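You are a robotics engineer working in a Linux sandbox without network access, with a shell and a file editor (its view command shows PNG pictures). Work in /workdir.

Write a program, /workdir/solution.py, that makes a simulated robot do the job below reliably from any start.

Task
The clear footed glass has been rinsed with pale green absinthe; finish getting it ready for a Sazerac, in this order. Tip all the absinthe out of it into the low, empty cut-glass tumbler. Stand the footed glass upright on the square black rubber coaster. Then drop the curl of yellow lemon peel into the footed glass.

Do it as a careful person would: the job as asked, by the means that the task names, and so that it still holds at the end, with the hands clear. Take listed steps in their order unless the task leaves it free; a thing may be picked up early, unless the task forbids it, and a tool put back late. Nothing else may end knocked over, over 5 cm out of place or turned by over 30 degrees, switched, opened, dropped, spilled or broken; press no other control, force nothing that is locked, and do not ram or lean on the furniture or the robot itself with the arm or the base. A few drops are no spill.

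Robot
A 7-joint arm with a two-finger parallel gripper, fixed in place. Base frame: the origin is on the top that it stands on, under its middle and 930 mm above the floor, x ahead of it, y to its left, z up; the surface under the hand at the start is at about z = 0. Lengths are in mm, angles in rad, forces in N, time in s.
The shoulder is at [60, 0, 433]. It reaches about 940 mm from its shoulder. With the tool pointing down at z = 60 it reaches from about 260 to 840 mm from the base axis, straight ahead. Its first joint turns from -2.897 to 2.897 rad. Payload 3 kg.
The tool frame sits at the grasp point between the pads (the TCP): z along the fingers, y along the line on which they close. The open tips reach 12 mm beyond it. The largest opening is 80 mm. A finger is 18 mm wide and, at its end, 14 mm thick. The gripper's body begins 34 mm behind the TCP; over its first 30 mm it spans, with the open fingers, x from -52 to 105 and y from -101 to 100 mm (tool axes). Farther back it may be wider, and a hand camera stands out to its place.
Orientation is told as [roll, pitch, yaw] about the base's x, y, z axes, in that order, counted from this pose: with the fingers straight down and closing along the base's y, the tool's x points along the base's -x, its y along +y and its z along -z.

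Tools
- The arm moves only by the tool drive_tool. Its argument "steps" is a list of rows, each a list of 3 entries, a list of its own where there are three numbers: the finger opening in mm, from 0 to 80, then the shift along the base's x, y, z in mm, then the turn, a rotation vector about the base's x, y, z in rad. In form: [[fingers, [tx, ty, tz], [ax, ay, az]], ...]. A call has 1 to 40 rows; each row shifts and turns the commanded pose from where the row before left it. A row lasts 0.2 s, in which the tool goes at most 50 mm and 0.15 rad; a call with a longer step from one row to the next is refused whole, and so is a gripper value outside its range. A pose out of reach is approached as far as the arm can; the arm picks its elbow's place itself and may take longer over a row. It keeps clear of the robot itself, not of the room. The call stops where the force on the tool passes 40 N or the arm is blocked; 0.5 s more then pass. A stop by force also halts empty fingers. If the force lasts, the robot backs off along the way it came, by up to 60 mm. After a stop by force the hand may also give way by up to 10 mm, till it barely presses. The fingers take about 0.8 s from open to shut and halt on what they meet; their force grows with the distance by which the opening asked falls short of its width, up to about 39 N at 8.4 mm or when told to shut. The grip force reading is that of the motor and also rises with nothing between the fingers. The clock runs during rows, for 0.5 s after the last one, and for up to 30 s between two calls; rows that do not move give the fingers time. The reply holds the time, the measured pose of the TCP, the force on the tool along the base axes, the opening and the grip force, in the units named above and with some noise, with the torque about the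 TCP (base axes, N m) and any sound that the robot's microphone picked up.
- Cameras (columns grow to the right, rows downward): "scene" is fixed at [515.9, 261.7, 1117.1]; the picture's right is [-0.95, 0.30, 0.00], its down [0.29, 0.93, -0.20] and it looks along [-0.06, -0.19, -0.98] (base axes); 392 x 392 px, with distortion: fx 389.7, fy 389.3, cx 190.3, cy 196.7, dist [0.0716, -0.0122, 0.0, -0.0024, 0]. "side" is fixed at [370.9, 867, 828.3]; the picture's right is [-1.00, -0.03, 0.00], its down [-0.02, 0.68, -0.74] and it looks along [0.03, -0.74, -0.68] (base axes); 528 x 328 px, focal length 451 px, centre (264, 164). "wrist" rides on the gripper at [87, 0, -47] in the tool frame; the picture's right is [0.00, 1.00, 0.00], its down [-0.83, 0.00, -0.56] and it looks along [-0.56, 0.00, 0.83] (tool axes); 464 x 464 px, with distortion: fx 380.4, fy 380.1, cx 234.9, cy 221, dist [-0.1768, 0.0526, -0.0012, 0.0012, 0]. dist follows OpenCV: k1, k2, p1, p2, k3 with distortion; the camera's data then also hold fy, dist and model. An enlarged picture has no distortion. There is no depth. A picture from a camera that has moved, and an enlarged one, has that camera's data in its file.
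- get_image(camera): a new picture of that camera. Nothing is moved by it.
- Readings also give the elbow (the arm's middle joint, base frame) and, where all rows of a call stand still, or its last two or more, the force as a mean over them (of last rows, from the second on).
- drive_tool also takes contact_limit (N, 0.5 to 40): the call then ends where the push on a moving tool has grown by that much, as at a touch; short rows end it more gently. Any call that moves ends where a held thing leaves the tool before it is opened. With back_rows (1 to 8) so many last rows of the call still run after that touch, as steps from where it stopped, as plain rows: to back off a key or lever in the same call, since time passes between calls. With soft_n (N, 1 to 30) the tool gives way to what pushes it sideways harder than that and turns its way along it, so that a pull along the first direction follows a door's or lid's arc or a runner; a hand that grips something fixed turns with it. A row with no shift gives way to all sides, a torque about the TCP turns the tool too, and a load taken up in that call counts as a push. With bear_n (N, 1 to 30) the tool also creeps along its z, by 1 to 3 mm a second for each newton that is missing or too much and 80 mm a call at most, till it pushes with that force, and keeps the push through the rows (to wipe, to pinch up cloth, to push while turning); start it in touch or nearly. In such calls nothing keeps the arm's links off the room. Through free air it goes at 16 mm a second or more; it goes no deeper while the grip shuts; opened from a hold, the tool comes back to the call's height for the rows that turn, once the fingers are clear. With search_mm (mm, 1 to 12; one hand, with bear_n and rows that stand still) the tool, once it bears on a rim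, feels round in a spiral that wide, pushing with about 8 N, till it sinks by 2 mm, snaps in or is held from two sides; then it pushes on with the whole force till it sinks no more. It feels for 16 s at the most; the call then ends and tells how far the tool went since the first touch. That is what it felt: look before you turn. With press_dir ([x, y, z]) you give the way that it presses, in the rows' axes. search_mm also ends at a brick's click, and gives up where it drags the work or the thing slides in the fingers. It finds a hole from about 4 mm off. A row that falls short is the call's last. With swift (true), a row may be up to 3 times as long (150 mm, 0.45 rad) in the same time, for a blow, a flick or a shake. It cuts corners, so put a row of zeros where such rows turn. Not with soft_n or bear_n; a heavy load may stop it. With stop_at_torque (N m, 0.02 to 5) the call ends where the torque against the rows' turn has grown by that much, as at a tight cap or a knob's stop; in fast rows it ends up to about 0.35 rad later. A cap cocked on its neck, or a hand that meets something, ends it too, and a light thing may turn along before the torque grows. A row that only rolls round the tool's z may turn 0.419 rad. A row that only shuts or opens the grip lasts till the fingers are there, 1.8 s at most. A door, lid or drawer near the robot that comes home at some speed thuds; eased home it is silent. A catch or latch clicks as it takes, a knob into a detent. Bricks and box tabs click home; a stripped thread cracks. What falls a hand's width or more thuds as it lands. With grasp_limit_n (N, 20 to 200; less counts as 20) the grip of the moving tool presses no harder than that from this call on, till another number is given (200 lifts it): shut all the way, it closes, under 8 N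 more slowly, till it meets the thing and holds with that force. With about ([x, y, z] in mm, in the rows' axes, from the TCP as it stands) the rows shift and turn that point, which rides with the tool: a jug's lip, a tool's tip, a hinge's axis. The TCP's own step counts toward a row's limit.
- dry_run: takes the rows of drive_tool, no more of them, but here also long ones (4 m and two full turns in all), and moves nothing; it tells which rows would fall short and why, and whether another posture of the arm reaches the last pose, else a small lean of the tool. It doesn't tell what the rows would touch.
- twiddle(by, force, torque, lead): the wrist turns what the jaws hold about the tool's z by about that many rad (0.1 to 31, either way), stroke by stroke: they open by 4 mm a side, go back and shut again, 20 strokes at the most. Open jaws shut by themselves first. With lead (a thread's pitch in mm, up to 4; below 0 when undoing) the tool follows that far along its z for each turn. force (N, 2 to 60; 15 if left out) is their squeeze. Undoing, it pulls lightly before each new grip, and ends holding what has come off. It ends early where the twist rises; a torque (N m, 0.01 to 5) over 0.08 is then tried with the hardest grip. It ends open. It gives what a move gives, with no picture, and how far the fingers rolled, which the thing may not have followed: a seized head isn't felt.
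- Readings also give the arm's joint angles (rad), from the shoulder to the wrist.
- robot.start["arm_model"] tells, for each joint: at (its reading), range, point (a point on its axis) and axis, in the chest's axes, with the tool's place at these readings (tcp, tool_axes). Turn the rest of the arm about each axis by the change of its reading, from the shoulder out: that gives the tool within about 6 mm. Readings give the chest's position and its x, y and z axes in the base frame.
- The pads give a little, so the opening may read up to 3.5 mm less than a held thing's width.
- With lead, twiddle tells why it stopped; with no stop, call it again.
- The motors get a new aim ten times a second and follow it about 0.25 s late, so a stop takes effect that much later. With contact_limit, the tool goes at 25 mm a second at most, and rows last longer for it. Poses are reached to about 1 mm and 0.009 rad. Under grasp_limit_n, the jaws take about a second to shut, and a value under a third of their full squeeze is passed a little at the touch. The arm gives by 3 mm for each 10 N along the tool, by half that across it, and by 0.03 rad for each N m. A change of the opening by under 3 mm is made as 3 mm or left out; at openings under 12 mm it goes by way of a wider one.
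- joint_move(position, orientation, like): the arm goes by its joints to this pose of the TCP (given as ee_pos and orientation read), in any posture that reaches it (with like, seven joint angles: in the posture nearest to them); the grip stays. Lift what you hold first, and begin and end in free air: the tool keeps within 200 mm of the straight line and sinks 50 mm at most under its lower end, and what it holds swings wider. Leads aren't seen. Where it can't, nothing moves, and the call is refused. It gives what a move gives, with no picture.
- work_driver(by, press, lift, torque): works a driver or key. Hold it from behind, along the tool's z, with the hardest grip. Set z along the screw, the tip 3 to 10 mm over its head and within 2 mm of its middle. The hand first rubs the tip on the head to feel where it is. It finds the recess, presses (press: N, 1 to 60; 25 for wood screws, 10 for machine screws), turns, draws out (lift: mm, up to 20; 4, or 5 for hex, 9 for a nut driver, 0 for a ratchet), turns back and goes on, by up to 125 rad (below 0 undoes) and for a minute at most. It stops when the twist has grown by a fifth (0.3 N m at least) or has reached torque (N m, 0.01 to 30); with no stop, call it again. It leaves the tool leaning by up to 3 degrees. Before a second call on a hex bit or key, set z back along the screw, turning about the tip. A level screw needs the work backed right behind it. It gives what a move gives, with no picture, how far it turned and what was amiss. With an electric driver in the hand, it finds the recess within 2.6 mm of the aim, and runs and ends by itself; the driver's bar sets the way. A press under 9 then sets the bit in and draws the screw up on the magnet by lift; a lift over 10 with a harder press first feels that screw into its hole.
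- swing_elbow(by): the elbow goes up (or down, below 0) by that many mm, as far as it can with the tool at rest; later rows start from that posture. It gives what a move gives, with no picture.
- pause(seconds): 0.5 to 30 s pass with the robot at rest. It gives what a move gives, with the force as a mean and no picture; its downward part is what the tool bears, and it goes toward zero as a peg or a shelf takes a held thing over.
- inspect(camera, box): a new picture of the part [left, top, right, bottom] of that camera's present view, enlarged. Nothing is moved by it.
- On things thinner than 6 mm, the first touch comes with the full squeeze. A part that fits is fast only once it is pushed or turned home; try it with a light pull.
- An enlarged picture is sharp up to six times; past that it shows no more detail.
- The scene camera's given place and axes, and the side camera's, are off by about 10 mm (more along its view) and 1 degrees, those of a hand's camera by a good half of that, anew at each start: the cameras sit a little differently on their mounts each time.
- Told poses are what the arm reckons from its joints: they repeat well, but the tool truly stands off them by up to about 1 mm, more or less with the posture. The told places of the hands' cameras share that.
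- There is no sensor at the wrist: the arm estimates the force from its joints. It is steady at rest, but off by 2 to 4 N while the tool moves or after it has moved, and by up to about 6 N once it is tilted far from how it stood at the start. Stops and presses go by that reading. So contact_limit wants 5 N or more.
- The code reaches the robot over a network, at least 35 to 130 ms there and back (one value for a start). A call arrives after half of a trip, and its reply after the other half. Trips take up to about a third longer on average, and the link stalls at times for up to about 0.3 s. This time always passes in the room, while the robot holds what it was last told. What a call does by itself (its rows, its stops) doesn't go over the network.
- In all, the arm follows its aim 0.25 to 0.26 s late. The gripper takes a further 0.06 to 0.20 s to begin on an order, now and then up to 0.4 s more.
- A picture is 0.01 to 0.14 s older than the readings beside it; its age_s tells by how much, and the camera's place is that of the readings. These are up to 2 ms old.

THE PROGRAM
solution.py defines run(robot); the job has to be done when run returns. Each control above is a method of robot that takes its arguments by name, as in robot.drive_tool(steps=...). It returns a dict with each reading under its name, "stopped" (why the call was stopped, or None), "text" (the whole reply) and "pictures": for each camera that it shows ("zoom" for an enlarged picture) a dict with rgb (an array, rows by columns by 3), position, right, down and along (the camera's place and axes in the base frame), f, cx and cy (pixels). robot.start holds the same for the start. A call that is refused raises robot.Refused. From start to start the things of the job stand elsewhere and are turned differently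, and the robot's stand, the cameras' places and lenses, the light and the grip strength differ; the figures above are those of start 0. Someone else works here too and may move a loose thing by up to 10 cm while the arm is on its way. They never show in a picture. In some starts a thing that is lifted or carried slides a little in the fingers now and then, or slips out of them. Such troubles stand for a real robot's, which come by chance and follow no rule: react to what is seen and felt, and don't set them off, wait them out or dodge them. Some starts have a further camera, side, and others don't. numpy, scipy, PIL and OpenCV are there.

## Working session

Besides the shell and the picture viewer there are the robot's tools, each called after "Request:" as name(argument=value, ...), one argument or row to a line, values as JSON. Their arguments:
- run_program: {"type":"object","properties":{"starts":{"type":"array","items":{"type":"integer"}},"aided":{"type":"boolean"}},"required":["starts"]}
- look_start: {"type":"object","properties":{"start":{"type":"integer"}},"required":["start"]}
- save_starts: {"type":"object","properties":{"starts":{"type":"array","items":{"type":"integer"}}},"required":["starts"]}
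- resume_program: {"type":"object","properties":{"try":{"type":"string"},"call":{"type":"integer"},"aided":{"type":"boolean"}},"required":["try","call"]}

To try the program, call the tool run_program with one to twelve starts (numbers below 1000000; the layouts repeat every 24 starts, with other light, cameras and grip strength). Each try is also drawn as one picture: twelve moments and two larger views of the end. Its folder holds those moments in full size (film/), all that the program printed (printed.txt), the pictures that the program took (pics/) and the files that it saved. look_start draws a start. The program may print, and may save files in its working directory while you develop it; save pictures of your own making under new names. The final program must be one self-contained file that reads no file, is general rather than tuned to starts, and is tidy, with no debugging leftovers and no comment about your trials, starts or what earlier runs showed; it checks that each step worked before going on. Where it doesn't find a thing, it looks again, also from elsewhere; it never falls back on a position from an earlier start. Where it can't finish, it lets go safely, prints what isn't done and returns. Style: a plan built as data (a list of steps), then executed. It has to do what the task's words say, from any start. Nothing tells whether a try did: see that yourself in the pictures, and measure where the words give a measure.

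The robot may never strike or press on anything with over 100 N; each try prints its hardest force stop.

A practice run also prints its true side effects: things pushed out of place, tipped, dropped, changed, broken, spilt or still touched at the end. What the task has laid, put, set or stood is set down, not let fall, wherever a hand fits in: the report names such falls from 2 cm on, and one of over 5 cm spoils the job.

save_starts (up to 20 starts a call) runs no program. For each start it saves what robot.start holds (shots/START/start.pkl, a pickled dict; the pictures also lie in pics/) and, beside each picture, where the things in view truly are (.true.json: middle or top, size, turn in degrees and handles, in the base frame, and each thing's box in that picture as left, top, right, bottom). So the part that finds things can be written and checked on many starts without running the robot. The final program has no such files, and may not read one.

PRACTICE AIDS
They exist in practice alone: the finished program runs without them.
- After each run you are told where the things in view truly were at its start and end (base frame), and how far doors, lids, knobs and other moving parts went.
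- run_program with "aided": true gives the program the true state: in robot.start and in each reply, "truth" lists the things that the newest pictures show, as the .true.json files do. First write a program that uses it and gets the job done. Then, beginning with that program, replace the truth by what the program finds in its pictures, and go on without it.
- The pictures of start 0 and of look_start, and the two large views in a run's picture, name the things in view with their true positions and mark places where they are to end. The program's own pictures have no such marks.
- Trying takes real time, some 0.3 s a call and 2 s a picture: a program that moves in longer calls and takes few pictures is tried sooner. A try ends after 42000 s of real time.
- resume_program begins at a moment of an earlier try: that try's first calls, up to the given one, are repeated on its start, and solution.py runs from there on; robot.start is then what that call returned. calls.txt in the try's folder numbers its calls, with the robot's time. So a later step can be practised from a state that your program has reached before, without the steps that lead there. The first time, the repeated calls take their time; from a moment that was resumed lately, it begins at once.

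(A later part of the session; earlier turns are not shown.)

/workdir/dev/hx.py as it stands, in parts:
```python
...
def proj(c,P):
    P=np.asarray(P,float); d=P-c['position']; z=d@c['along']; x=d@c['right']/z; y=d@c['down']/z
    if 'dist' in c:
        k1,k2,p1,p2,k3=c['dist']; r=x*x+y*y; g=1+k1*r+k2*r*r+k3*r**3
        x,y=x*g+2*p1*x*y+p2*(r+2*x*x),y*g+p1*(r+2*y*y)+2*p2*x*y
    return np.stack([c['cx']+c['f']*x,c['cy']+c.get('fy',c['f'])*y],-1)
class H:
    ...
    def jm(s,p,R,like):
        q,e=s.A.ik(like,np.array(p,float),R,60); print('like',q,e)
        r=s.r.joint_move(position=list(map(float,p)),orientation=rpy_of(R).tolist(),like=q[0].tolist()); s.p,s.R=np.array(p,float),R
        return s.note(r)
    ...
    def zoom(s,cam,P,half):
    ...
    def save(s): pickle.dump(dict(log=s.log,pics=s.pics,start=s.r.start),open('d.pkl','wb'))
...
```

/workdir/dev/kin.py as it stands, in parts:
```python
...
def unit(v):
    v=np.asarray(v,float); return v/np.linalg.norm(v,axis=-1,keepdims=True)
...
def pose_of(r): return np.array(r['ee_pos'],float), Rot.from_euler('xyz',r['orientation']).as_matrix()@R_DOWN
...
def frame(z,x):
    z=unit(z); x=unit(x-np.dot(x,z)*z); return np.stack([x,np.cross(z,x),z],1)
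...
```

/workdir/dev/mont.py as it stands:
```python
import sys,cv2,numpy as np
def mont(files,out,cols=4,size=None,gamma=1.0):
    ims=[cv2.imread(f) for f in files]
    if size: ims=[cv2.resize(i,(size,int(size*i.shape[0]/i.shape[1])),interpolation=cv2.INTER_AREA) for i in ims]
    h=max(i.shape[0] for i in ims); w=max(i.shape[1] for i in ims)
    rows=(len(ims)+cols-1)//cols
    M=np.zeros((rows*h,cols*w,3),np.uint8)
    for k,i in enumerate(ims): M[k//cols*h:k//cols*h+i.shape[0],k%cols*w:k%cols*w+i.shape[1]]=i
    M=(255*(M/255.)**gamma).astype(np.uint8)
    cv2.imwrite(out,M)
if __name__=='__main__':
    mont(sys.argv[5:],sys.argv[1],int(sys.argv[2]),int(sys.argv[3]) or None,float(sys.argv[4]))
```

Request:
run_program(
  starts=[12],
  aided=true,
)

```text
start 12: the program ran to its end; ended at 51 s after 57 calls; force stops 0; side effects: none; picture: runs/005_start12/film.png
truly, at the start (base frame, mm): footed glass middle [536.0, 135.0, 58.0], turned 102.0 degrees; cut-glass tumbler middle [733.0, 184.0, 42.0], turned -113.0 degrees; rubber coaster middle [478.0, -43.0, 2.0], turned -134.0 degrees; lemon peel middle [169.0, 200.0, 13.0]
truly, at the end (base frame, mm): footed glass middle [477.0, -43.0, 62.0], turned 73.0 degrees; cut-glass tumbler middle [733.0, 184.0, 42.0], turned -113.0 degrees; rubber coaster middle [478.0, -43.0, 2.0], turned -134.0 degrees; lemon peel middle [169.0, 200.0, 13.0]; ice cube middle [396.0, 300.0, 91.0], turned -65.0 degrees; ice cube middle [388.0, 319.0, 105.0], turned 38.0 degrees; mixing glass middle [387.0, 320.0, 75.0], turned 0.0 degrees; ice cube middle [406.0, 329.0, 90.0], turned 27.0 degrees
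truly, parts that move: gift box lid turns from 0 (shut) to 170 (open) degrees: -0 at the start, -0 to -0 on the way, -0 at the end
'green bottle cap', 'centre': [958.0, 372.0, 93.0], 'size': [21.0, 21.0, 7.0], 'yaw': 0.0, 'tilt': 0, 'foot_top_z': [90.0, 97.0]}, {'name': 'cream gift box', 'centre': [854.0, 444.0, 61.0], 'size': [71.0, 71.0, 122.0], 'yaw': 41.0, 'tilt': 0, 'foot_top_z': [0.0, 122.0]}, {'name': 'green-capped bottle', 'centre': [958.0, 372.0, 47.0], 'size': [40.0, 40.0, 93.0], 'yaw': 0.0, 'tilt': 0, 'foot_top_z': [0.0, 93.0]}, {'name': 'playing card box', 'centre': [811.0, 472.0, 46.0], 'size': [64.0, 19.0, 91.0], 'yaw': 41.0, 'tilt': 0, 'foot_top_z': [0.0, 91.0]}, {'name': 'julep strainer', 'centre': [644.0, 479.0, 11.0], 'size': [74.0, 155.0, 22.0], 'yaw': -4.0, 'tilt': 0, 'foot_top_z': [0.0, 22.0]}, {'name': 'sample bottle cap', 'centre': [994.0, 400.0, 108.0], 'size': [25.0, 25.0, 13.0], 'yaw': 0.0, 'tilt': 0, 'foot_top_z': [102.0, 115.0]}, {'name': 'sample bottle', 'centre': [994.0, 400.0, 56.0], 'size': [47.0, 47.0, 111.0], 'yaw': 0.0, 'tilt': 0, 'foot_top_z': [0.0, 111.0]}, {'name': 'ice cube', 'centre': [396.0, 300.0, 91.0], 'size': [24.0, 24.0, 24.0], 'yaw': -65.0, 'tilt': 5, 'foot_top_z': [77.0, 104.0]}, {'name': 'ice cube', 'centre': [406.0, 329.0, 90.0], 'size': [24.0, 24.0, 24.0], 'yaw': 27.0, 'tilt': 9, 'foot_top_z': [75.0, 105.0]}]
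34.6 [743.3, 166.0, 210.5] [-0.159, 0.787, 0.246, 1.909, 2.281, 1.127, -1.791] [-1.4, 0.2, -0.9] 69.1 23.4 None
38.8 [743.9, 165.8, 241.6] [-0.429, 0.796, 0.548, 1.922, 2.185, 0.965, 0.147] [-1.3, 0.3, 0.0] 69.1 23.4 None
41.9 [472.0, -45.6, 230.6] [-0.927, 0.377, 0.325, 2.761, 1.993, 1.454, -0.03] [-1.0, -0.6, 0.1] 69.1 23.1 None
43.5 [472.6, -46.1, 89.2] [-0.892, 0.916, 0.218, 2.459, 1.888, 1.471, -0.267] [-1.4, -0.7, -1.0] 69.1 22.6 None
44.6 [472.5, -46.0, 89.7] [-0.892, 0.915, 0.22, 2.461, 1.89, 1.47, -0.265] [-1.3, -0.9, -1.0] 69.1 22.9 None
46.5 [472.8, -45.4, 80.6] [-0.888, 0.946, 0.213, 2.438, 1.885, 1.473, -0.272] [-0.6, -0.8, 1.4] 69.1 22.3 stopped in row 7: the force on the tool changed by as much as was asked; the commanded pose now lies on the row's line, as far along as the tool got
47.6 [472.8, -45.4, 80.6] [-0.888, 0.948, 0.213, 2.438, 1.885, 1.473, -0.272] [-0.4, -0.8, 1.4] 69.1 22.7 None
48.6 [472.7, -45.4, 80.6] [-0.888, 0.948, 0.213, 2.438, 1.885, 1.473, -0.272] [-0.4, -0.8, 1.2] 80.0 0.2 None
49.5 [420.3, -75.8, 80.9] [-0.951, 0.93, 0.108, 2.487, 1.747, 1.529, -0.284] [-0.5, -1.7, 1.8] 80.0 0.1 None
50.9 [420.0, -75.0, 180.4] [-0.97, 0.557, 0.152, 2.723, 1.782, 1.517, -0.145] [-0.6, -0.1, 2.2] 80.0 0.1 None
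```

```bash
cd /workdir; head -12 runs/005_start12/printed.txt | cut -c1-330; ls runs/005_start12/pics/*.png | xargs -n1 basename | tr '\n' ' '; python3 dev/mont.py pics/a.png 7 264 0.7 $(ls runs/005_start12/pics/*.png | grep -v 000_)
```

```text
1.3 [500.6, -0.5, 399.9] [0.173, -0.286, -0.168, 2.464, -0.058, 0.963, 0.044] [-0.4, -0.7, -0.5] 80.0 0.1 None
like [[-0.9   0.09  0.26  2.69  1.45  1.59  0.37]] [0.]
4.2 [449.9, -30.2, 330.2] [-0.812, 0.087, 0.168, 2.688, 1.45, 1.602, 0.37] [-0.8, -0.7, 3.6] 80.0 0.1 None
6.1 [498.4, 70.2, 175.1] [-0.667, 0.653, 0.319, 2.477, 1.684, 1.379, 0.016] [-1.2, -0.7, 2.1] 80.0 0.0 None
7.5 [498.3, 70.3, 76.0] [-0.623, 0.976, 0.253, 2.267, 1.635, 1.372, -0.096] [-1.2, -0.1, 3.0] 80.0 0.1 None
10.9 [533.1, 130.5, 76.4] [-0.543, 1.011, 0.346, 2.208, 1.766, 1.295, -0.099] [-1.1, -1.6, 2.9] 80.0 0.0 None
11.9 [533.0, 130.6, 76.5] [-0.543, 1.011, 0.346, 2.21, 1.766, 1.295, -0.101] [-1.2, -1.7, 2.7] 80.0 0.0 None
13.7 [533.1, 130.5, 76.4] [-0.543, 1.011, 0.346, 2.208, 1.766, 1.295, -0.098] [-1.0, -1.9, 2.7] 69.3 23.2 None
15.2 [532.9, 130.6, 176.6] [-0.6, 0.698, 0.435, 2.412, 1.822, 1.285, 0.003] [-0.5, -1.3, -0.6] 69.3 22.9 None
16.2 [532.9, 130.8, 175.9] [-0.6, 0.702, 0.435, 2.41, 1.822, 1.285, 0.002] [-0.5, -1.3, -0.4] 69.3 22.6 None
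[{'name': 'footed glass', 'centre': [536.0, 135.0, 158.0], 'size': [77.0, 75.0, 116.0], 'yaw': 103.0, 'tilt': 0, 'foot_top_z': [99.0, 216.0]}, {'name': 'cut-glass tumbler', 'centre': [733.0, 184.0, 42.0], 'size': [74.0, 73.0, 83.0], 'yaw': -113.0, 'tilt': 0, 'foot_top_z': [0.0, 83.0]}, {'name': 'rubber coaster', 'centre': [478.0
18.5 [769.8, 139.8, 175.1] [-0.387, 0.986, 0.464, 1.744, 2.093, 1.005, 0.178] [-1.3, -1.1, -1.3] 69.3 22.5 None
000_scene.png 000_side.png 000_wrist.png 009_wrist.png 010_zoom.png 012_wrist.png 015_wrist.png 022_zoom.png 023_wrist.png 025_zoom.png 026_wrist.png 028_zoom.png 029_wrist.png 031_zoom.png 032_wrist.png 034_zoom.png 035_wrist.png 038_zoom.png 039_wrist.png 041_zoom.png 042_wrist.png 044_zoom.png 045_wrist.png 047_zoom.png 048_wrist.png 052_zoom.png 053_zoom.png 054_wrist.png 065_zoom.png 
```

View /workdir/pics/a.png

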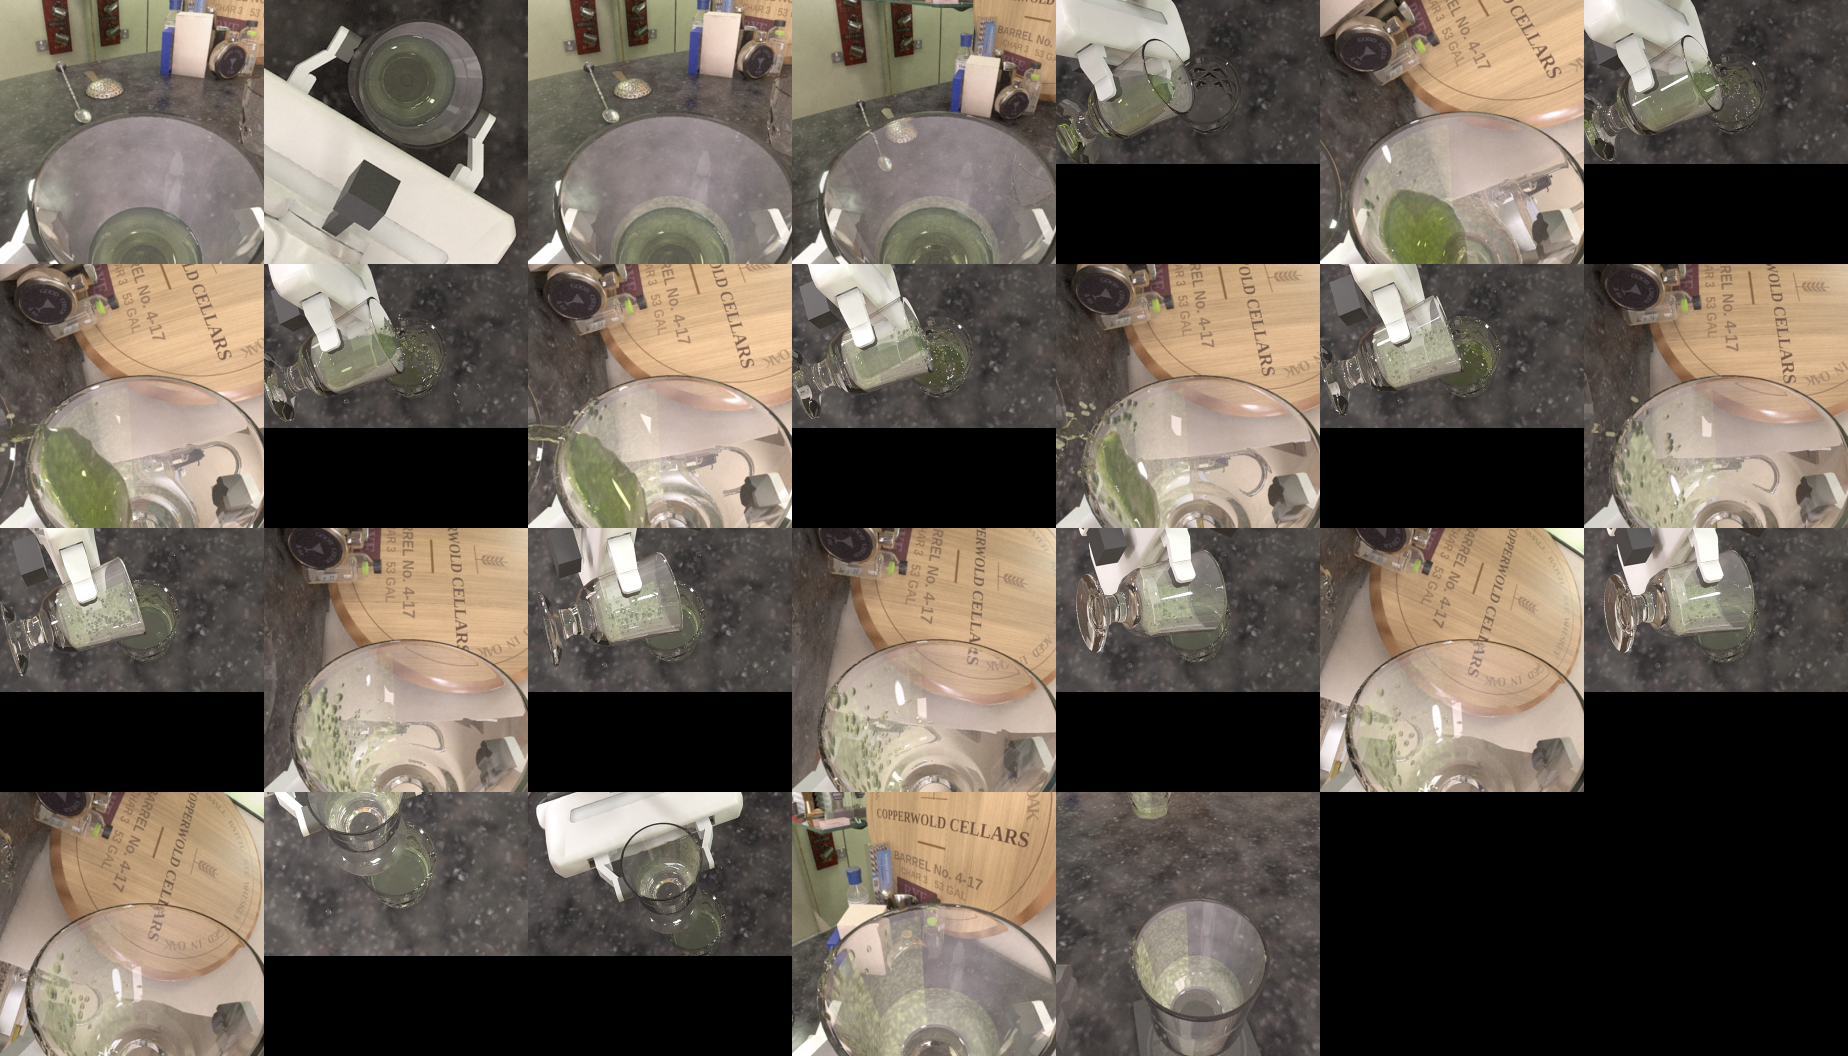

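```bash
cd /workdir; P=runs/005_start12/pics; python3 dev/mont.py pics/a.png 3 0 0.7 $P/028_zoom.png $P/031_zoom.png $P/052_zoom.png $P/029_wrist.png $P/054_wrist.png $P/065_zoom.png
```

```text
(no output)
```

View /workdir/pics/a.png

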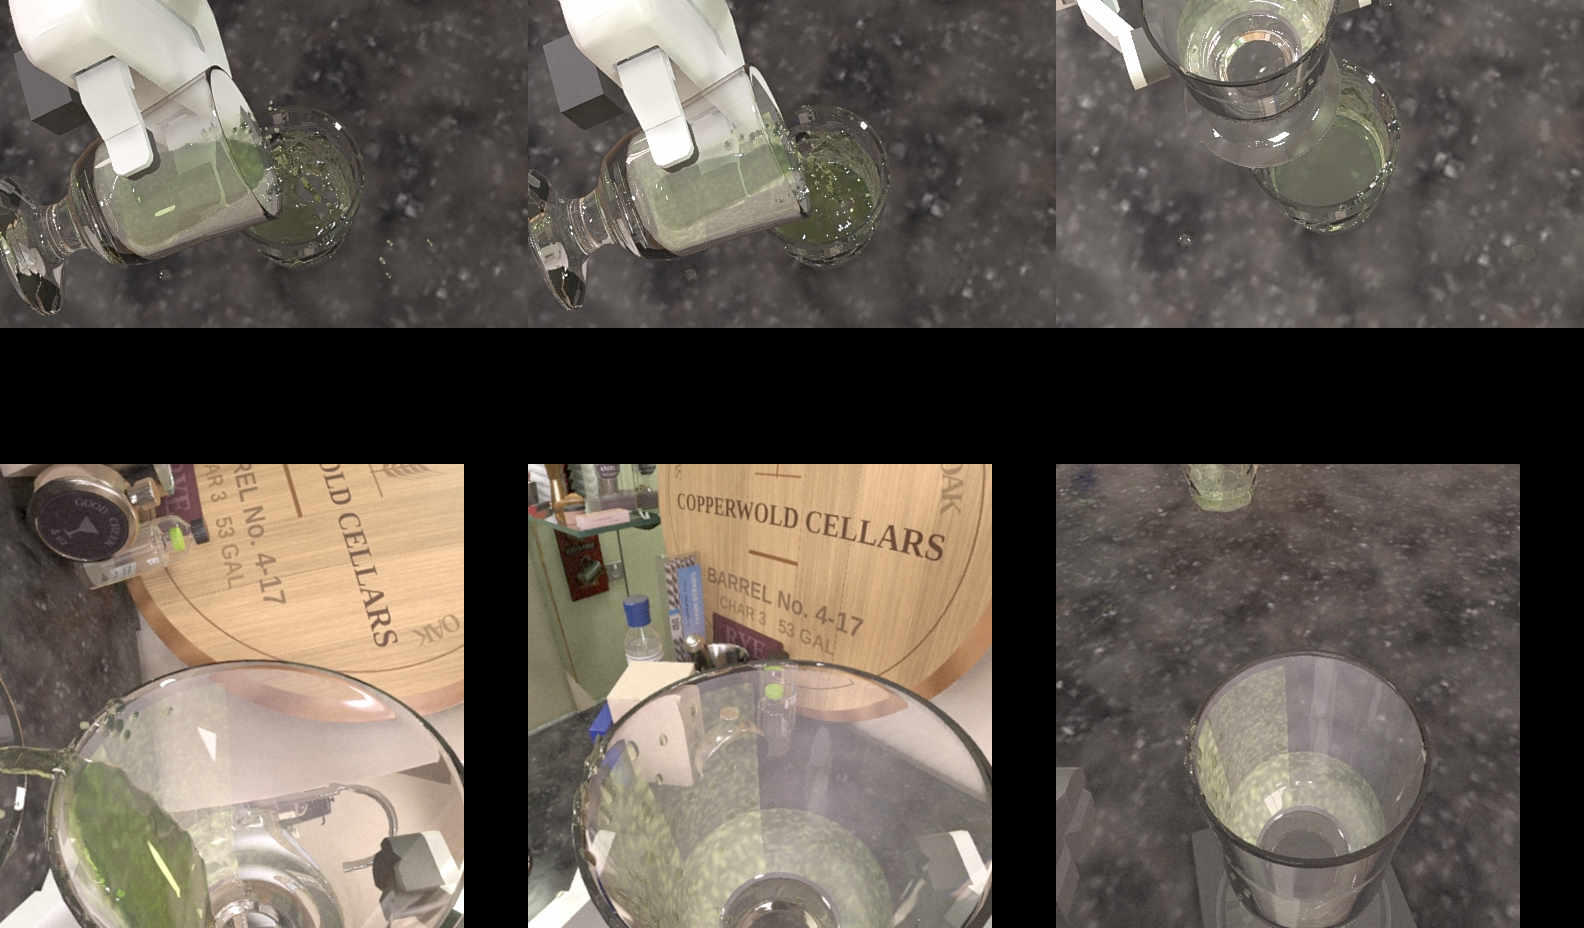

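```bash
cd /workdir; cat > dev/room.py <<'E'
import sys; sys.path.insert(0,'/workdir/dev')
from hx import *; import json,glob
def truth(s):
    T={}
    for f in glob.glob(f'/workdir/shots/{s}/pics/*.true.json'):
        for t in json.load(open(f))['things']:
            T.setdefault(t['name'],dict(t,boxes={}))
            if 'box' in t: T[t['name']]['boxes'][f.split('_')[-1].split('.')[0]]=t['box']
    return T
def room(s):
    T=truth(s); c=np.array(T['lemon peel']['corners']); d=c[0]-c[2]; a=np.arctan2(d[1],d[0])-np.arctan2(39,-5)
    a=np.round(a/(np.pi/4))*np.pi/4
    M=np.array([[np.cos(a),np.sin(a)],[-np.sin(a),np.cos(a)]]); o=np.array(T['lemon peel']['centre'][:2])
    return T,M,o,a
if __name__=='__main__':
    al={}
    for s in range(24):
        T,M,o,a=room(s); f=lambda p:np.round(M@(np.array(p[:2])-o)).astype(int)
        print(s,'yaw',int(np.degrees(-a))%360,'base',f([0,0]),*[(k[:6],f(T[k]['centre']).tolist(),'scene' in T[k]['boxes']) for k in('footed glass','cut-glass tumbler','rubber coaster','lemon peel','mixing glass') if k in T])
        for k,t in T.items(): al.setdefault(k,[]).append((f(t['centre']),t.get('size'),t.get('foot_top_z')))
    for k,v in al.items():
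        P=np.array([x[0] for x in v]); print(k,len(v),P.min(0),P.max(0),v[0][1:],)
E
python3 dev/room.py
```

```text
0 yaw 0 base [-169 -200] ('footed', [171, -68], True) ('cut-gl', [584, -41], True) ('rubber', [207, 113], True) ('lemon ', [0, 0], True)
1 yaw 135 base [581 -50] ('footed', [87, 12], True) ('cut-gl', [218, -236], True) ('rubber', [117, 204], True) ('lemon ', [0, 0], True)
2 yaw 90 base [ 731 -200] ('footed', [67, -121], True) ('cut-gl', [465, 0], True) ('rubber', [78, 319], True) ('lemon ', [0, 0], True) ('mixing', [218, 281], True)
3 yaw 135 base [681 -50] ('footed', [23, -161], True) ('cut-gl', [310, -178], True) ('rubber', [136, -194], True) ('lemon ', [0, 0], True)
4 yaw 90 base [ 731 -200] ('footed', [-5, -83], True) ('cut-gl', [457, -263], True) ('rubber', [167, -149], True) ('lemon ', [0, 0], True)
5 yaw 225 base [ 730 -200] ('footed', [8, -107], True) ('cut-gl', [444, -88], True) ('rubber', [219, -76], True) ('lemon ', [0, 0], True)
6 yaw 45 base [-169 -200] ('footed', [113, -76], True) ('cut-gl', [351, 21], True) ('rubber', [257, 169], True) ('lemon ', [0, 0], True)
7 yaw 0 base [-169 -200] ('footed', [92, 109], True) ('cut-gl', [469, -163], True) ('rubber', [256, 57], True) ('lemon ', [0, 0], True) ('mixing', [262, 231], True)
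8 yaw 135 base [ 730 -200] ('footed', [59, -180], True) ('cut-gl', [387, -93], True) ('rubber', [537, 18], True) ('lemon ', [0, 0], True)
9 yaw 225 base [231 300] ('footed', [113, -222], True) ('cut-gl', [445, -79], True) ('rubber', [386, -257], True) ('lemon ', [0, 0], True) ('mixing', [218, 41], True)
10 yaw 45 base [-120 -151] ('footed', [327, -230], True) ('cut-gl', [330, 35], True) ('rubber', [259, -71], True) ('lemon ', [0, 0], True) ('mixing', [217, 158], True)
11 yaw 45 base [-120 -151] ('footed', [351, -188], True) ('cut-gl', [590, 62], True) ('rubber', [222, -13], True) ('lemon ', [0, 0], True)
12 yaw 0 base [-169 -200] ('footed', [367, -65], True) ('cut-gl', [564, -16], True) ('rubber', [309, -243], True) ('lemon ', [0, 0], True)
13 yaw 135 base [681 -50] ('footed', [54, -211], True) ('cut-gl', [207, -179], True) ('rubber', [355, -96], True) ('lemon ', [0, 0], True) ('mixing', [218, 180], True)
14 yaw 0 base [-169 -200] ('footed', [250, -190], True) ('cut-gl', [434, -170], True) ('rubber', [214, 184], True) ('lemon ', [0, 0], True)
15 yaw 45 base [-169 -151] ('footed', [145, -16], True) ('cut-gl', [458, -236], True) ('rubber', [117, 190], True) ('lemon ', [0, 0], True)
16 yaw 45 base [-169 -200] ('footed', [165, -166], True) ('cut-gl', [431, -142], True) ('rubber', [52, 115], True) ('lemon ', [0, 0], True) ('mixing', [218, 191], True)
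17 yaw 45 base [-120 -151] ('footed', [266, -105], True) ('cut-gl', [559, -40], True) ('rubber', [293, 64], True) ('lemon ', [0, 0], True)
18 yaw 0 base [-219 -200] ('footed', [255, -28], True) ('cut-gl', [337, -159], True) ('rubber', [130, 120], True) ('lemon ', [0, 0], True)
19 yaw 0 base [-169 -200] ('footed', [209, -25], True) ('cut-gl', [362, -110], True) ('rubber', [104, 144], True) ('lemon ', [0, 0], True) ('mixing', [218, 274], True)
20 yaw 45 base [-120 -200] ('footed', [253, -290], True) ('cut-gl', [375, -177], True) ('rubber', [396, 21], True) ('lemon ', [0, 0], True)
21 yaw 0 base [-169 -200] ('footed', [253, -97], True) ('cut-gl', [613, -23], True) ('rubber', [421, -84], True) ('lemon ', [0, 0], True) ('mixing', [305, 231], True)
22 yaw 0 base [-219 -200] ('footed', [179, -246], True) ('cut-gl', [374, 24], True) ('rubber', [106, -93], True) ('lemon ', [0, 0], True) ('mixing', [218, 98], False)
23 yaw 135 base [681 -50] ('footed', [-58, -187], True) ('cut-gl', [311, -157], True) ('rubber', [100, -175], True) ('lemon ', [0, 0], True) ('mixing', [218, 100], True)
footed glass 24 [ -58 -290] [367 109] ([77.0, 75.0, 116.0], [0.0, 116.0])
cut-glass tumbler 24 [ 207 -263] [613  62] ([74.0, 73.0, 83.0], [0.0, 83.0])
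rubber coaster 24 [  52 -257] [537 319] ([88.0, 88.0, 4.0], [0.0, 4.0])
lemon peel 24 [0 0] [0 0] (None, None)
ice cube 12 [218  40] [326 280] ([24.0, 24.0, 24.0], [85.0, 125.0])
mixing glass 10 [217  41] [305 281] ([86.0, 84.0, 149.0], [0.0, 149.0])
bar spoon 3 [416 267] [417 268] ([245.0, 26.0, 26.0], [-11.0, 28.0])
gift box lid 1 [683 242] [683 242] (None, None)
julep strainer 2 [475 279] [475 279] ([74.0, 155.0, 22.0], [0.0, 22.0])
soda water bottle 1 [-242  249] [-242  249] ([84.0, 80.0, 279.0], [0.0, 279.0])
absinthe atomiser 1 [-169  317] [-169  317] ([39.0, 39.0, 105.0], [0.0, 105.0])
small white dish 1 [-90 339] [-90 339] ([76.0, 74.0, 19.0], [0.0, 19.0])
soda bottle cap 1 [-286  292] [-286  292] ([42.0, 42.0, 25.0], [258.0, 283.0])
```

```bash
cd /workdir; cat > /tmp/t.py <<'E'
import sys; sys.path.insert(0,'/workdir/dev')
from room import *; import cv2
ims=[]
for s,cam in [(1,'scene'),(3,'scene'),(4,'scene'),(9,'scene'),(2,'side'),(11,'side'),(16,'side'),(21,'side')]:
    c=pickle.load(open(f'shots/{s}/start.pkl','rb'))['pictures'][cam]
    X,Y=np.meshgrid(np.arange(-300,300,1.5),np.arange(300,-300,-1.5))
    u=proj(c,np.stack([X,Y,0*X+100],-1)).astype(np.float32)
    im=cv2.remap(c['rgb'][...,::-1],u[...,0],u[...,1],cv2.INTER_CUBIC); im=(255*(im/255)**.6).astype(np.uint8)
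    for v in range(-200,201,100):
        k=int((v+300)/1.5); im[k,::3]=(0,255,0); im[::3,k]=(0,255,0)
    ims.append(im)
cv2.imwrite('pics/a.png',np.vstack([np.hstack(ims[:4]),np.hstack(ims[4:])]))
E
python3 /tmp/t.py
```

```text
(no output)
```

View /workdir/pics/a.png

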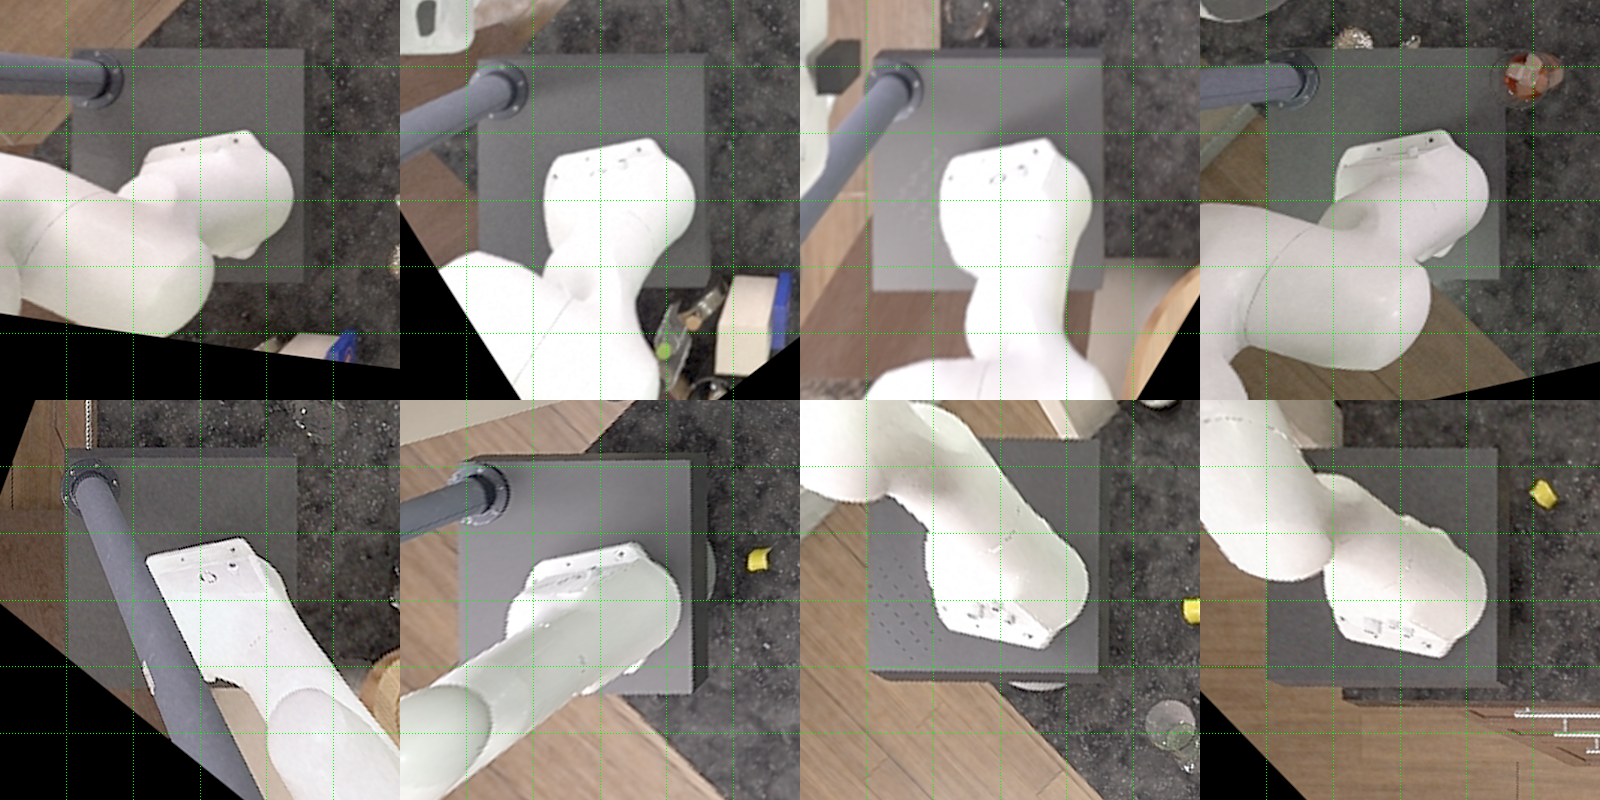

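```bash
cd /workdir
cat > solution.py <<'E'
import sys; sys.path.insert(0,'/workdir/dev')
from hx import *
CAM=np.array([87,0,-47.])
def look_pose(P,spin,side=0):
    d=np.array([P[0]-60,P[1],0.]); rho=np.linalg.norm(d); u=d/rho; v=np.array([-u[1],u[0],0])
    c=np.array([60,0,440.])+u*np.clip(rho-90,300,500)+v*side
    a=unit(np.array([P[0],P[1],40])-c)
    if a@u<-0.1: a=unit(a-u*(a@u+0.1))
    dn=Rot.from_rotvec([0,0,spin]).apply(u); dn=unit(dn-a*(dn@a))
    x=-0.562*a-0.827*dn; z=0.827*a-0.562*dn
    R=frame(z,x); return c-R@CAM,R
def run(robot):
    h=H(robot); n=4; w=392/n
    def keep(r,cam,tag):
        z=r['pictures']['zoom' if 'zoom' in r['pictures'] else cam]; z.update(cam=cam,tag=tag,tool=pose_of(h.last),q=h.last['joint angles'],truth=r.get('truth')); h.pics.append(z)
    for i in range(n):
        for j in range(n):
            keep(robot.inspect(camera='scene',box=[max(0,j*w-3),max(0,i*w-3),min(392,j*w+w+3),min(392,i*w+w+3)]),'scene','tile')
    names=['footed glass','cut-glass tumbler','rubber coaster','lemon peel']
    names.sort(key=lambda k:np.arctan2(h.T[k]['centre'][1],h.T[k]['centre'][0]-60))
    for k,nm in enumerate(names):
        P=np.array(h.T[nm]['centre']); p,R=look_pose(P,0.6*(-1)**k)
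        az=np.arctan2(p[1],p[0]-60)
        h.jm(p,R,[az,-0.2,0,2.2,0,1.4,0])
        keep(robot.get_image(camera='wrist'),'wrist','wide'); keep(robot.get_image(camera='scene'),'scene','wide')
        h.zoom('wrist',P,130 if nm!='lemon peel' else 70)['tag']=nm
    h.save()
E
```

```text
(no output)
```

Request:
run_program(
  starts=[0,2,4,11],
  aided=true,
)

```text
start 0: the program ran to its end; ended at 11 s after 32 calls; force stops 0; side effects: none; picture: runs/006_start0/film.png
truly, at the start (base frame, mm): footed glass middle [340.0, 132.0, 58.0], turned -31.0 degrees; cut-glass tumbler middle [753.0, 159.0, 42.0], turned 130.0 degrees; rubber coaster middle [376.0, 313.0, 2.0], turned 25.0 degrees; lemon peel middle [169.0, 200.0, 13.0]
truly, at the end (base frame, mm): footed glass middle [340.0, 132.0, 58.0], turned -31.0 degrees; cut-glass tumbler middle [753.0, 159.0, 42.0], turned 130.0 degrees; rubber coaster middle [376.0, 313.0, 2.0], turned 25.0 degrees; lemon peel middle [169.0, 200.0, 13.0]; ice cube middle [388.0, 483.0, 105.0], turned 38.0 degrees; ice cube middle [396.0, 464.0, 91.0], turned -65.0 degrees; ice cube middle [406.0, 493.0, 90.0], turned 27.0 degrees; mixing glass middle [387.0, 484.0, 75.0], turned 0.0 degrees
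like [[ 0.32  0.16  0.05  2.   -0.41  1.07 -0.21]] [0.]
3.6 [611.6, 155.1, 378.8] [0.309, 0.164, 0.061, 2.002, -0.405, 1.075, -0.215] [-0.1, -1.1, 0.2] 80.2 0.0 None
like [[ 0.3  -0.19 -0.06  2.47  0.22  1.4   0.3 ]] [0.]
5.7 [378.4, 121.2, 353.0] [0.234, -0.195, 0.003, 2.473, 0.229, 1.4, 0.291] [0.7, 0.2, -0.7] 80.2 0.1 None
like [[ 0.9  -0.13  0.06  2.37 -0.28  1.25 -0.26]] [0.]
8.2 [333.2, 307.7, 362.0] [0.888, -0.124, 0.073, 2.37, -0.283, 1.25, -0.262] [0.5, -1.9, 0.6] 80.2 0.0 None
like [[ 0.92 -0.14 -0.05  2.43  0.2   1.5   0.34]] [0.]
10.2 [239.3, 276.6, 348.5] [0.82, -0.134, 0.051, 2.433, 0.209, 1.499, 0.333] [0.7, -1.3, -0.6] 80.2 0.0 None

start 2: the program ran to its end; ended at 10 s after 32 calls; force stops 0; side effects: none; picture: runs/006_start2/film.png
truly, at the start (base frame, mm): footed glass middle [79.0, 664.0, 58.0], turned 90.0 degrees; cut-glass tumbler middle [200.0, 266.0, 42.0], turned -28.0 degrees; rubber coaster middle [519.0, 653.0, 2.0], turned 91.0 degrees; lemon peel middle [200.0, 731.0, 13.0]; ice cube middle [480.0, 512.0, 105.0], turned -52.0 degrees; ice cube middle [461.0, 504.0, 91.0], turned -155.0 degrees; ice cube middle [490.0, 494.0, 90.0], turned -63.0 degrees; mixing glass middle [481.0, 513.0, 75.0], turned -90.0 degrees; bar spoon middle [468.0, 314.0, 8.0], turned 175.0 degrees; gift box lid middle [442.0, 48.0, 123.0], turned to -0.0 degrees (shut 0.0, open 170.0); julep strainer middle [479.0, 256.0, 11.0], turned -94.0 degrees
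truly, at the end (base frame, mm): footed glass middle [79.0, 664.0, 58.0], turned 90.0 degrees; cut-glass tumbler middle [200.0, 266.0, 42.0], turned -28.0 degrees; rubber coaster middle [519.0, 653.0, 2.0], turned 91.0 degrees; lemon peel middle [200.0, 731.0, 13.0]
truly, parts that move: gift box lid turns from 0 (shut) to 170 (open) degrees: -0 at the start, -0 to -0 on the way, -0 at the end
like [[ 1.04  0.1   0.06  2.09 -0.51  0.91 -0.13]] [0.]
3.6 [368.9, 492.3, 390.3] [1.045, 0.103, 0.059, 2.089, -0.513, 0.913, -0.127] [2.0, -3.3, 0.6] 80.1 0.0 None
like [[ 0.94 -0.18 -0.06  2.46  0.22  1.42  0.31]] [0.]
5.8 [240.4, 286.8, 352.5] [0.906, -0.183, -0.021, 2.463, 0.218, 1.421, 0.305] [2.8, 1.5, -1.7] 80.1 0.0 None
like [[ 1.47  0.14  0.05  2.04 -0.44  1.01 -0.18]] [0.]
7.8 [139.6, 571.6, 383.4] [1.401, 0.14, 0.129, 2.037, -0.457, 1.011, -0.175] [0.9, -2.5, 0.2] 80.1 0.0 None
like [[ 1.44  0.2  -0.05  1.95  0.36  1.18  0.25]] [0.]
10.0 [103.1, 566.3, 372.5] [1.367, 0.202, 0.037, 1.95, 0.34, 1.168, 0.267] [2.9, 0.4, -1.7] 80.1 0.1 None

start 4: the program ran to its end; ended at 12 s after 32 calls; force stops 0; side effects: none; picture: runs/006_start4/film.png
truly, at the start (base frame, mm): footed glass middle [117.0, 736.0, 58.0], turned 112.0 degrees; cut-glass tumbler middle [-63.0, 274.0, 42.0], turned 52.0 degrees; rubber coaster middle [51.0, 564.0, 2.0], turned -68.0 degrees; lemon peel middle [200.0, 731.0, 13.0]
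truly, at the end (base frame, mm): footed glass middle [117.0, 736.0, 58.0], turned 112.0 degrees; cut-glass tumbler middle [-63.0, 274.0, 42.0], turned 52.0 degrees; rubber coaster middle [51.0, 564.0, 2.0], turned -68.0 degrees; lemon peel middle [200.0, 731.0, 13.0]
like [[ 1.47  0.14  0.05  2.04 -0.44  1.01 -0.18]] [0.]
5.0 [140.2, 570.8, 383.1] [1.426, 0.136, 0.099, 2.04, -0.445, 1.007, -0.182] [1.6, 0.7, 1.0] 80.0 0.0 None
like [[ 1.4   0.14 -0.05  2.03  0.44  1.02  0.19]] [0.]
7.2 [132.8, 571.5, 382.8] [1.262, 0.141, 0.093, 2.035, 0.412, 1.012, 0.206] [1.2, 0.9, 2.1] 80.0 0.1 None
like [[ 1.69  0.2   0.04  1.96 -0.3   1.33 -0.3 ]] [0.]
9.3 [25.1, 529.1, 363.1] [1.632, 0.202, 0.108, 1.96, -0.316, 1.323, -0.288] [1.5, -1.0, 0.3] 80.0 0.0 None
like [[ 1.85 -0.18 -0.06  2.46  0.22  1.42  0.31]] [0.]
11.2 [-54.8, 318.7, 352.1] [1.78, -0.182, 0.01, 2.463, 0.222, 1.422, 0.302] [1.8, 1.1, -0.3] 80.0 0.1 None

start 11: the program ran to its end; ended at 10 s after 32 calls; force stops 0; side effects: none; picture: runs/006_start11/film.png
truly, at the start (base frame, mm): footed glass middle [306.0, -359.0, 58.0], turned 85.0 degrees; cut-glass tumbler middle [652.0, -352.0, 42.0], turned 118.0 degrees; rubber coaster middle [339.0, -144.0, 2.0], turned -78.0 degrees; lemon peel middle [191.0, 22.0, 13.0]
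truly, at the end (base frame, mm): footed glass middle [306.0, -359.0, 58.0], turned 85.0 degrees; cut-glass tumbler middle [652.0, -352.0, 42.0], turned 118.0 degrees; rubber coaster middle [339.0, -144.0, 2.0], turned -78.0 degrees; lemon peel middle [191.0, 22.0, 13.0]; ice cube middle [538.0, 0.0, 105.0], turned -7.0 degrees; ice cube middle [530.0, -20.0, 91.0], turned -110.0 degrees; ice cube middle [558.0, -7.0, 90.0], turned -18.0 degrees; mixing glass middle [538.0, 1.0, 75.0], turned -45.0 degrees; soda bottle cap middle [194.0, 371.0, 270.0], turned -45.0 degrees
truly, parts that move: gift box lid turns from 0 (shut) to 170 (open) degrees: -0 at the start, -0 to -0 on the way, -0 at the end
like [[-0.85 -0.16  0.06  2.4  -0.28  1.25 -0.26]] [0.]
3.4 [307.9, -315.4, 362.0] [-0.838, -0.157, 0.051, 2.407, -0.281, 1.243, -0.255] [0.8, 1.0, 0.3] 80.0 0.1 None
like [[-0.63  0.18 -0.05  1.98  0.38  1.12  0.23]] [0.]
5.5 [536.5, -314.7, 375.8] [-0.62, 0.183, -0.061, 1.976, 0.384, 1.122, 0.234] [-0.4, 1.6, 1.2] 80.0 0.1 None
like [[-0.33 -0.2   0.06  2.48 -0.22  1.39 -0.3 ]] [0.]
7.4 [374.4, -133.3, 353.8] [-0.332, -0.202, 0.054, 2.478, -0.222, 1.391, -0.305] [1.5, 0.6, 0.4] 80.0 0.1 None
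like [[ 0.01 -0.13 -0.05  2.43  0.2   1.5   0.34]] [0.]
9.4 [387.2, 29.3, 348.7] [0.005, -0.133, -0.038, 2.433, 0.199, 1.504, 0.337] [1.4, 0.1, 0.8] 80.0 0.1 None
```

```bash
cd /workdir; cat > /tmp/t.py <<'E'
import pickle,cv2,numpy as np
rows=[]
for s in (0,2,4):
    D=pickle.load(open(f'runs/006_start{s}/d.pkl','rb'))
    P=[p for p in D['pics'] if p['cam']=='wrist']
    w=[p['rgb'] for p in P if p['tag']=='wide']; z=[p['rgb'] for p in P if p['tag']!='wide']
    rows.append(np.hstack(w))
    if s==0: rows.append(np.hstack(z))
M=np.vstack(rows)[...,::-1]; cv2.imwrite('pics/a.png',(255*(M/255)**.8).astype(np.uint8))
E
python3 /tmp/t.py
```

```text
(no output)
```

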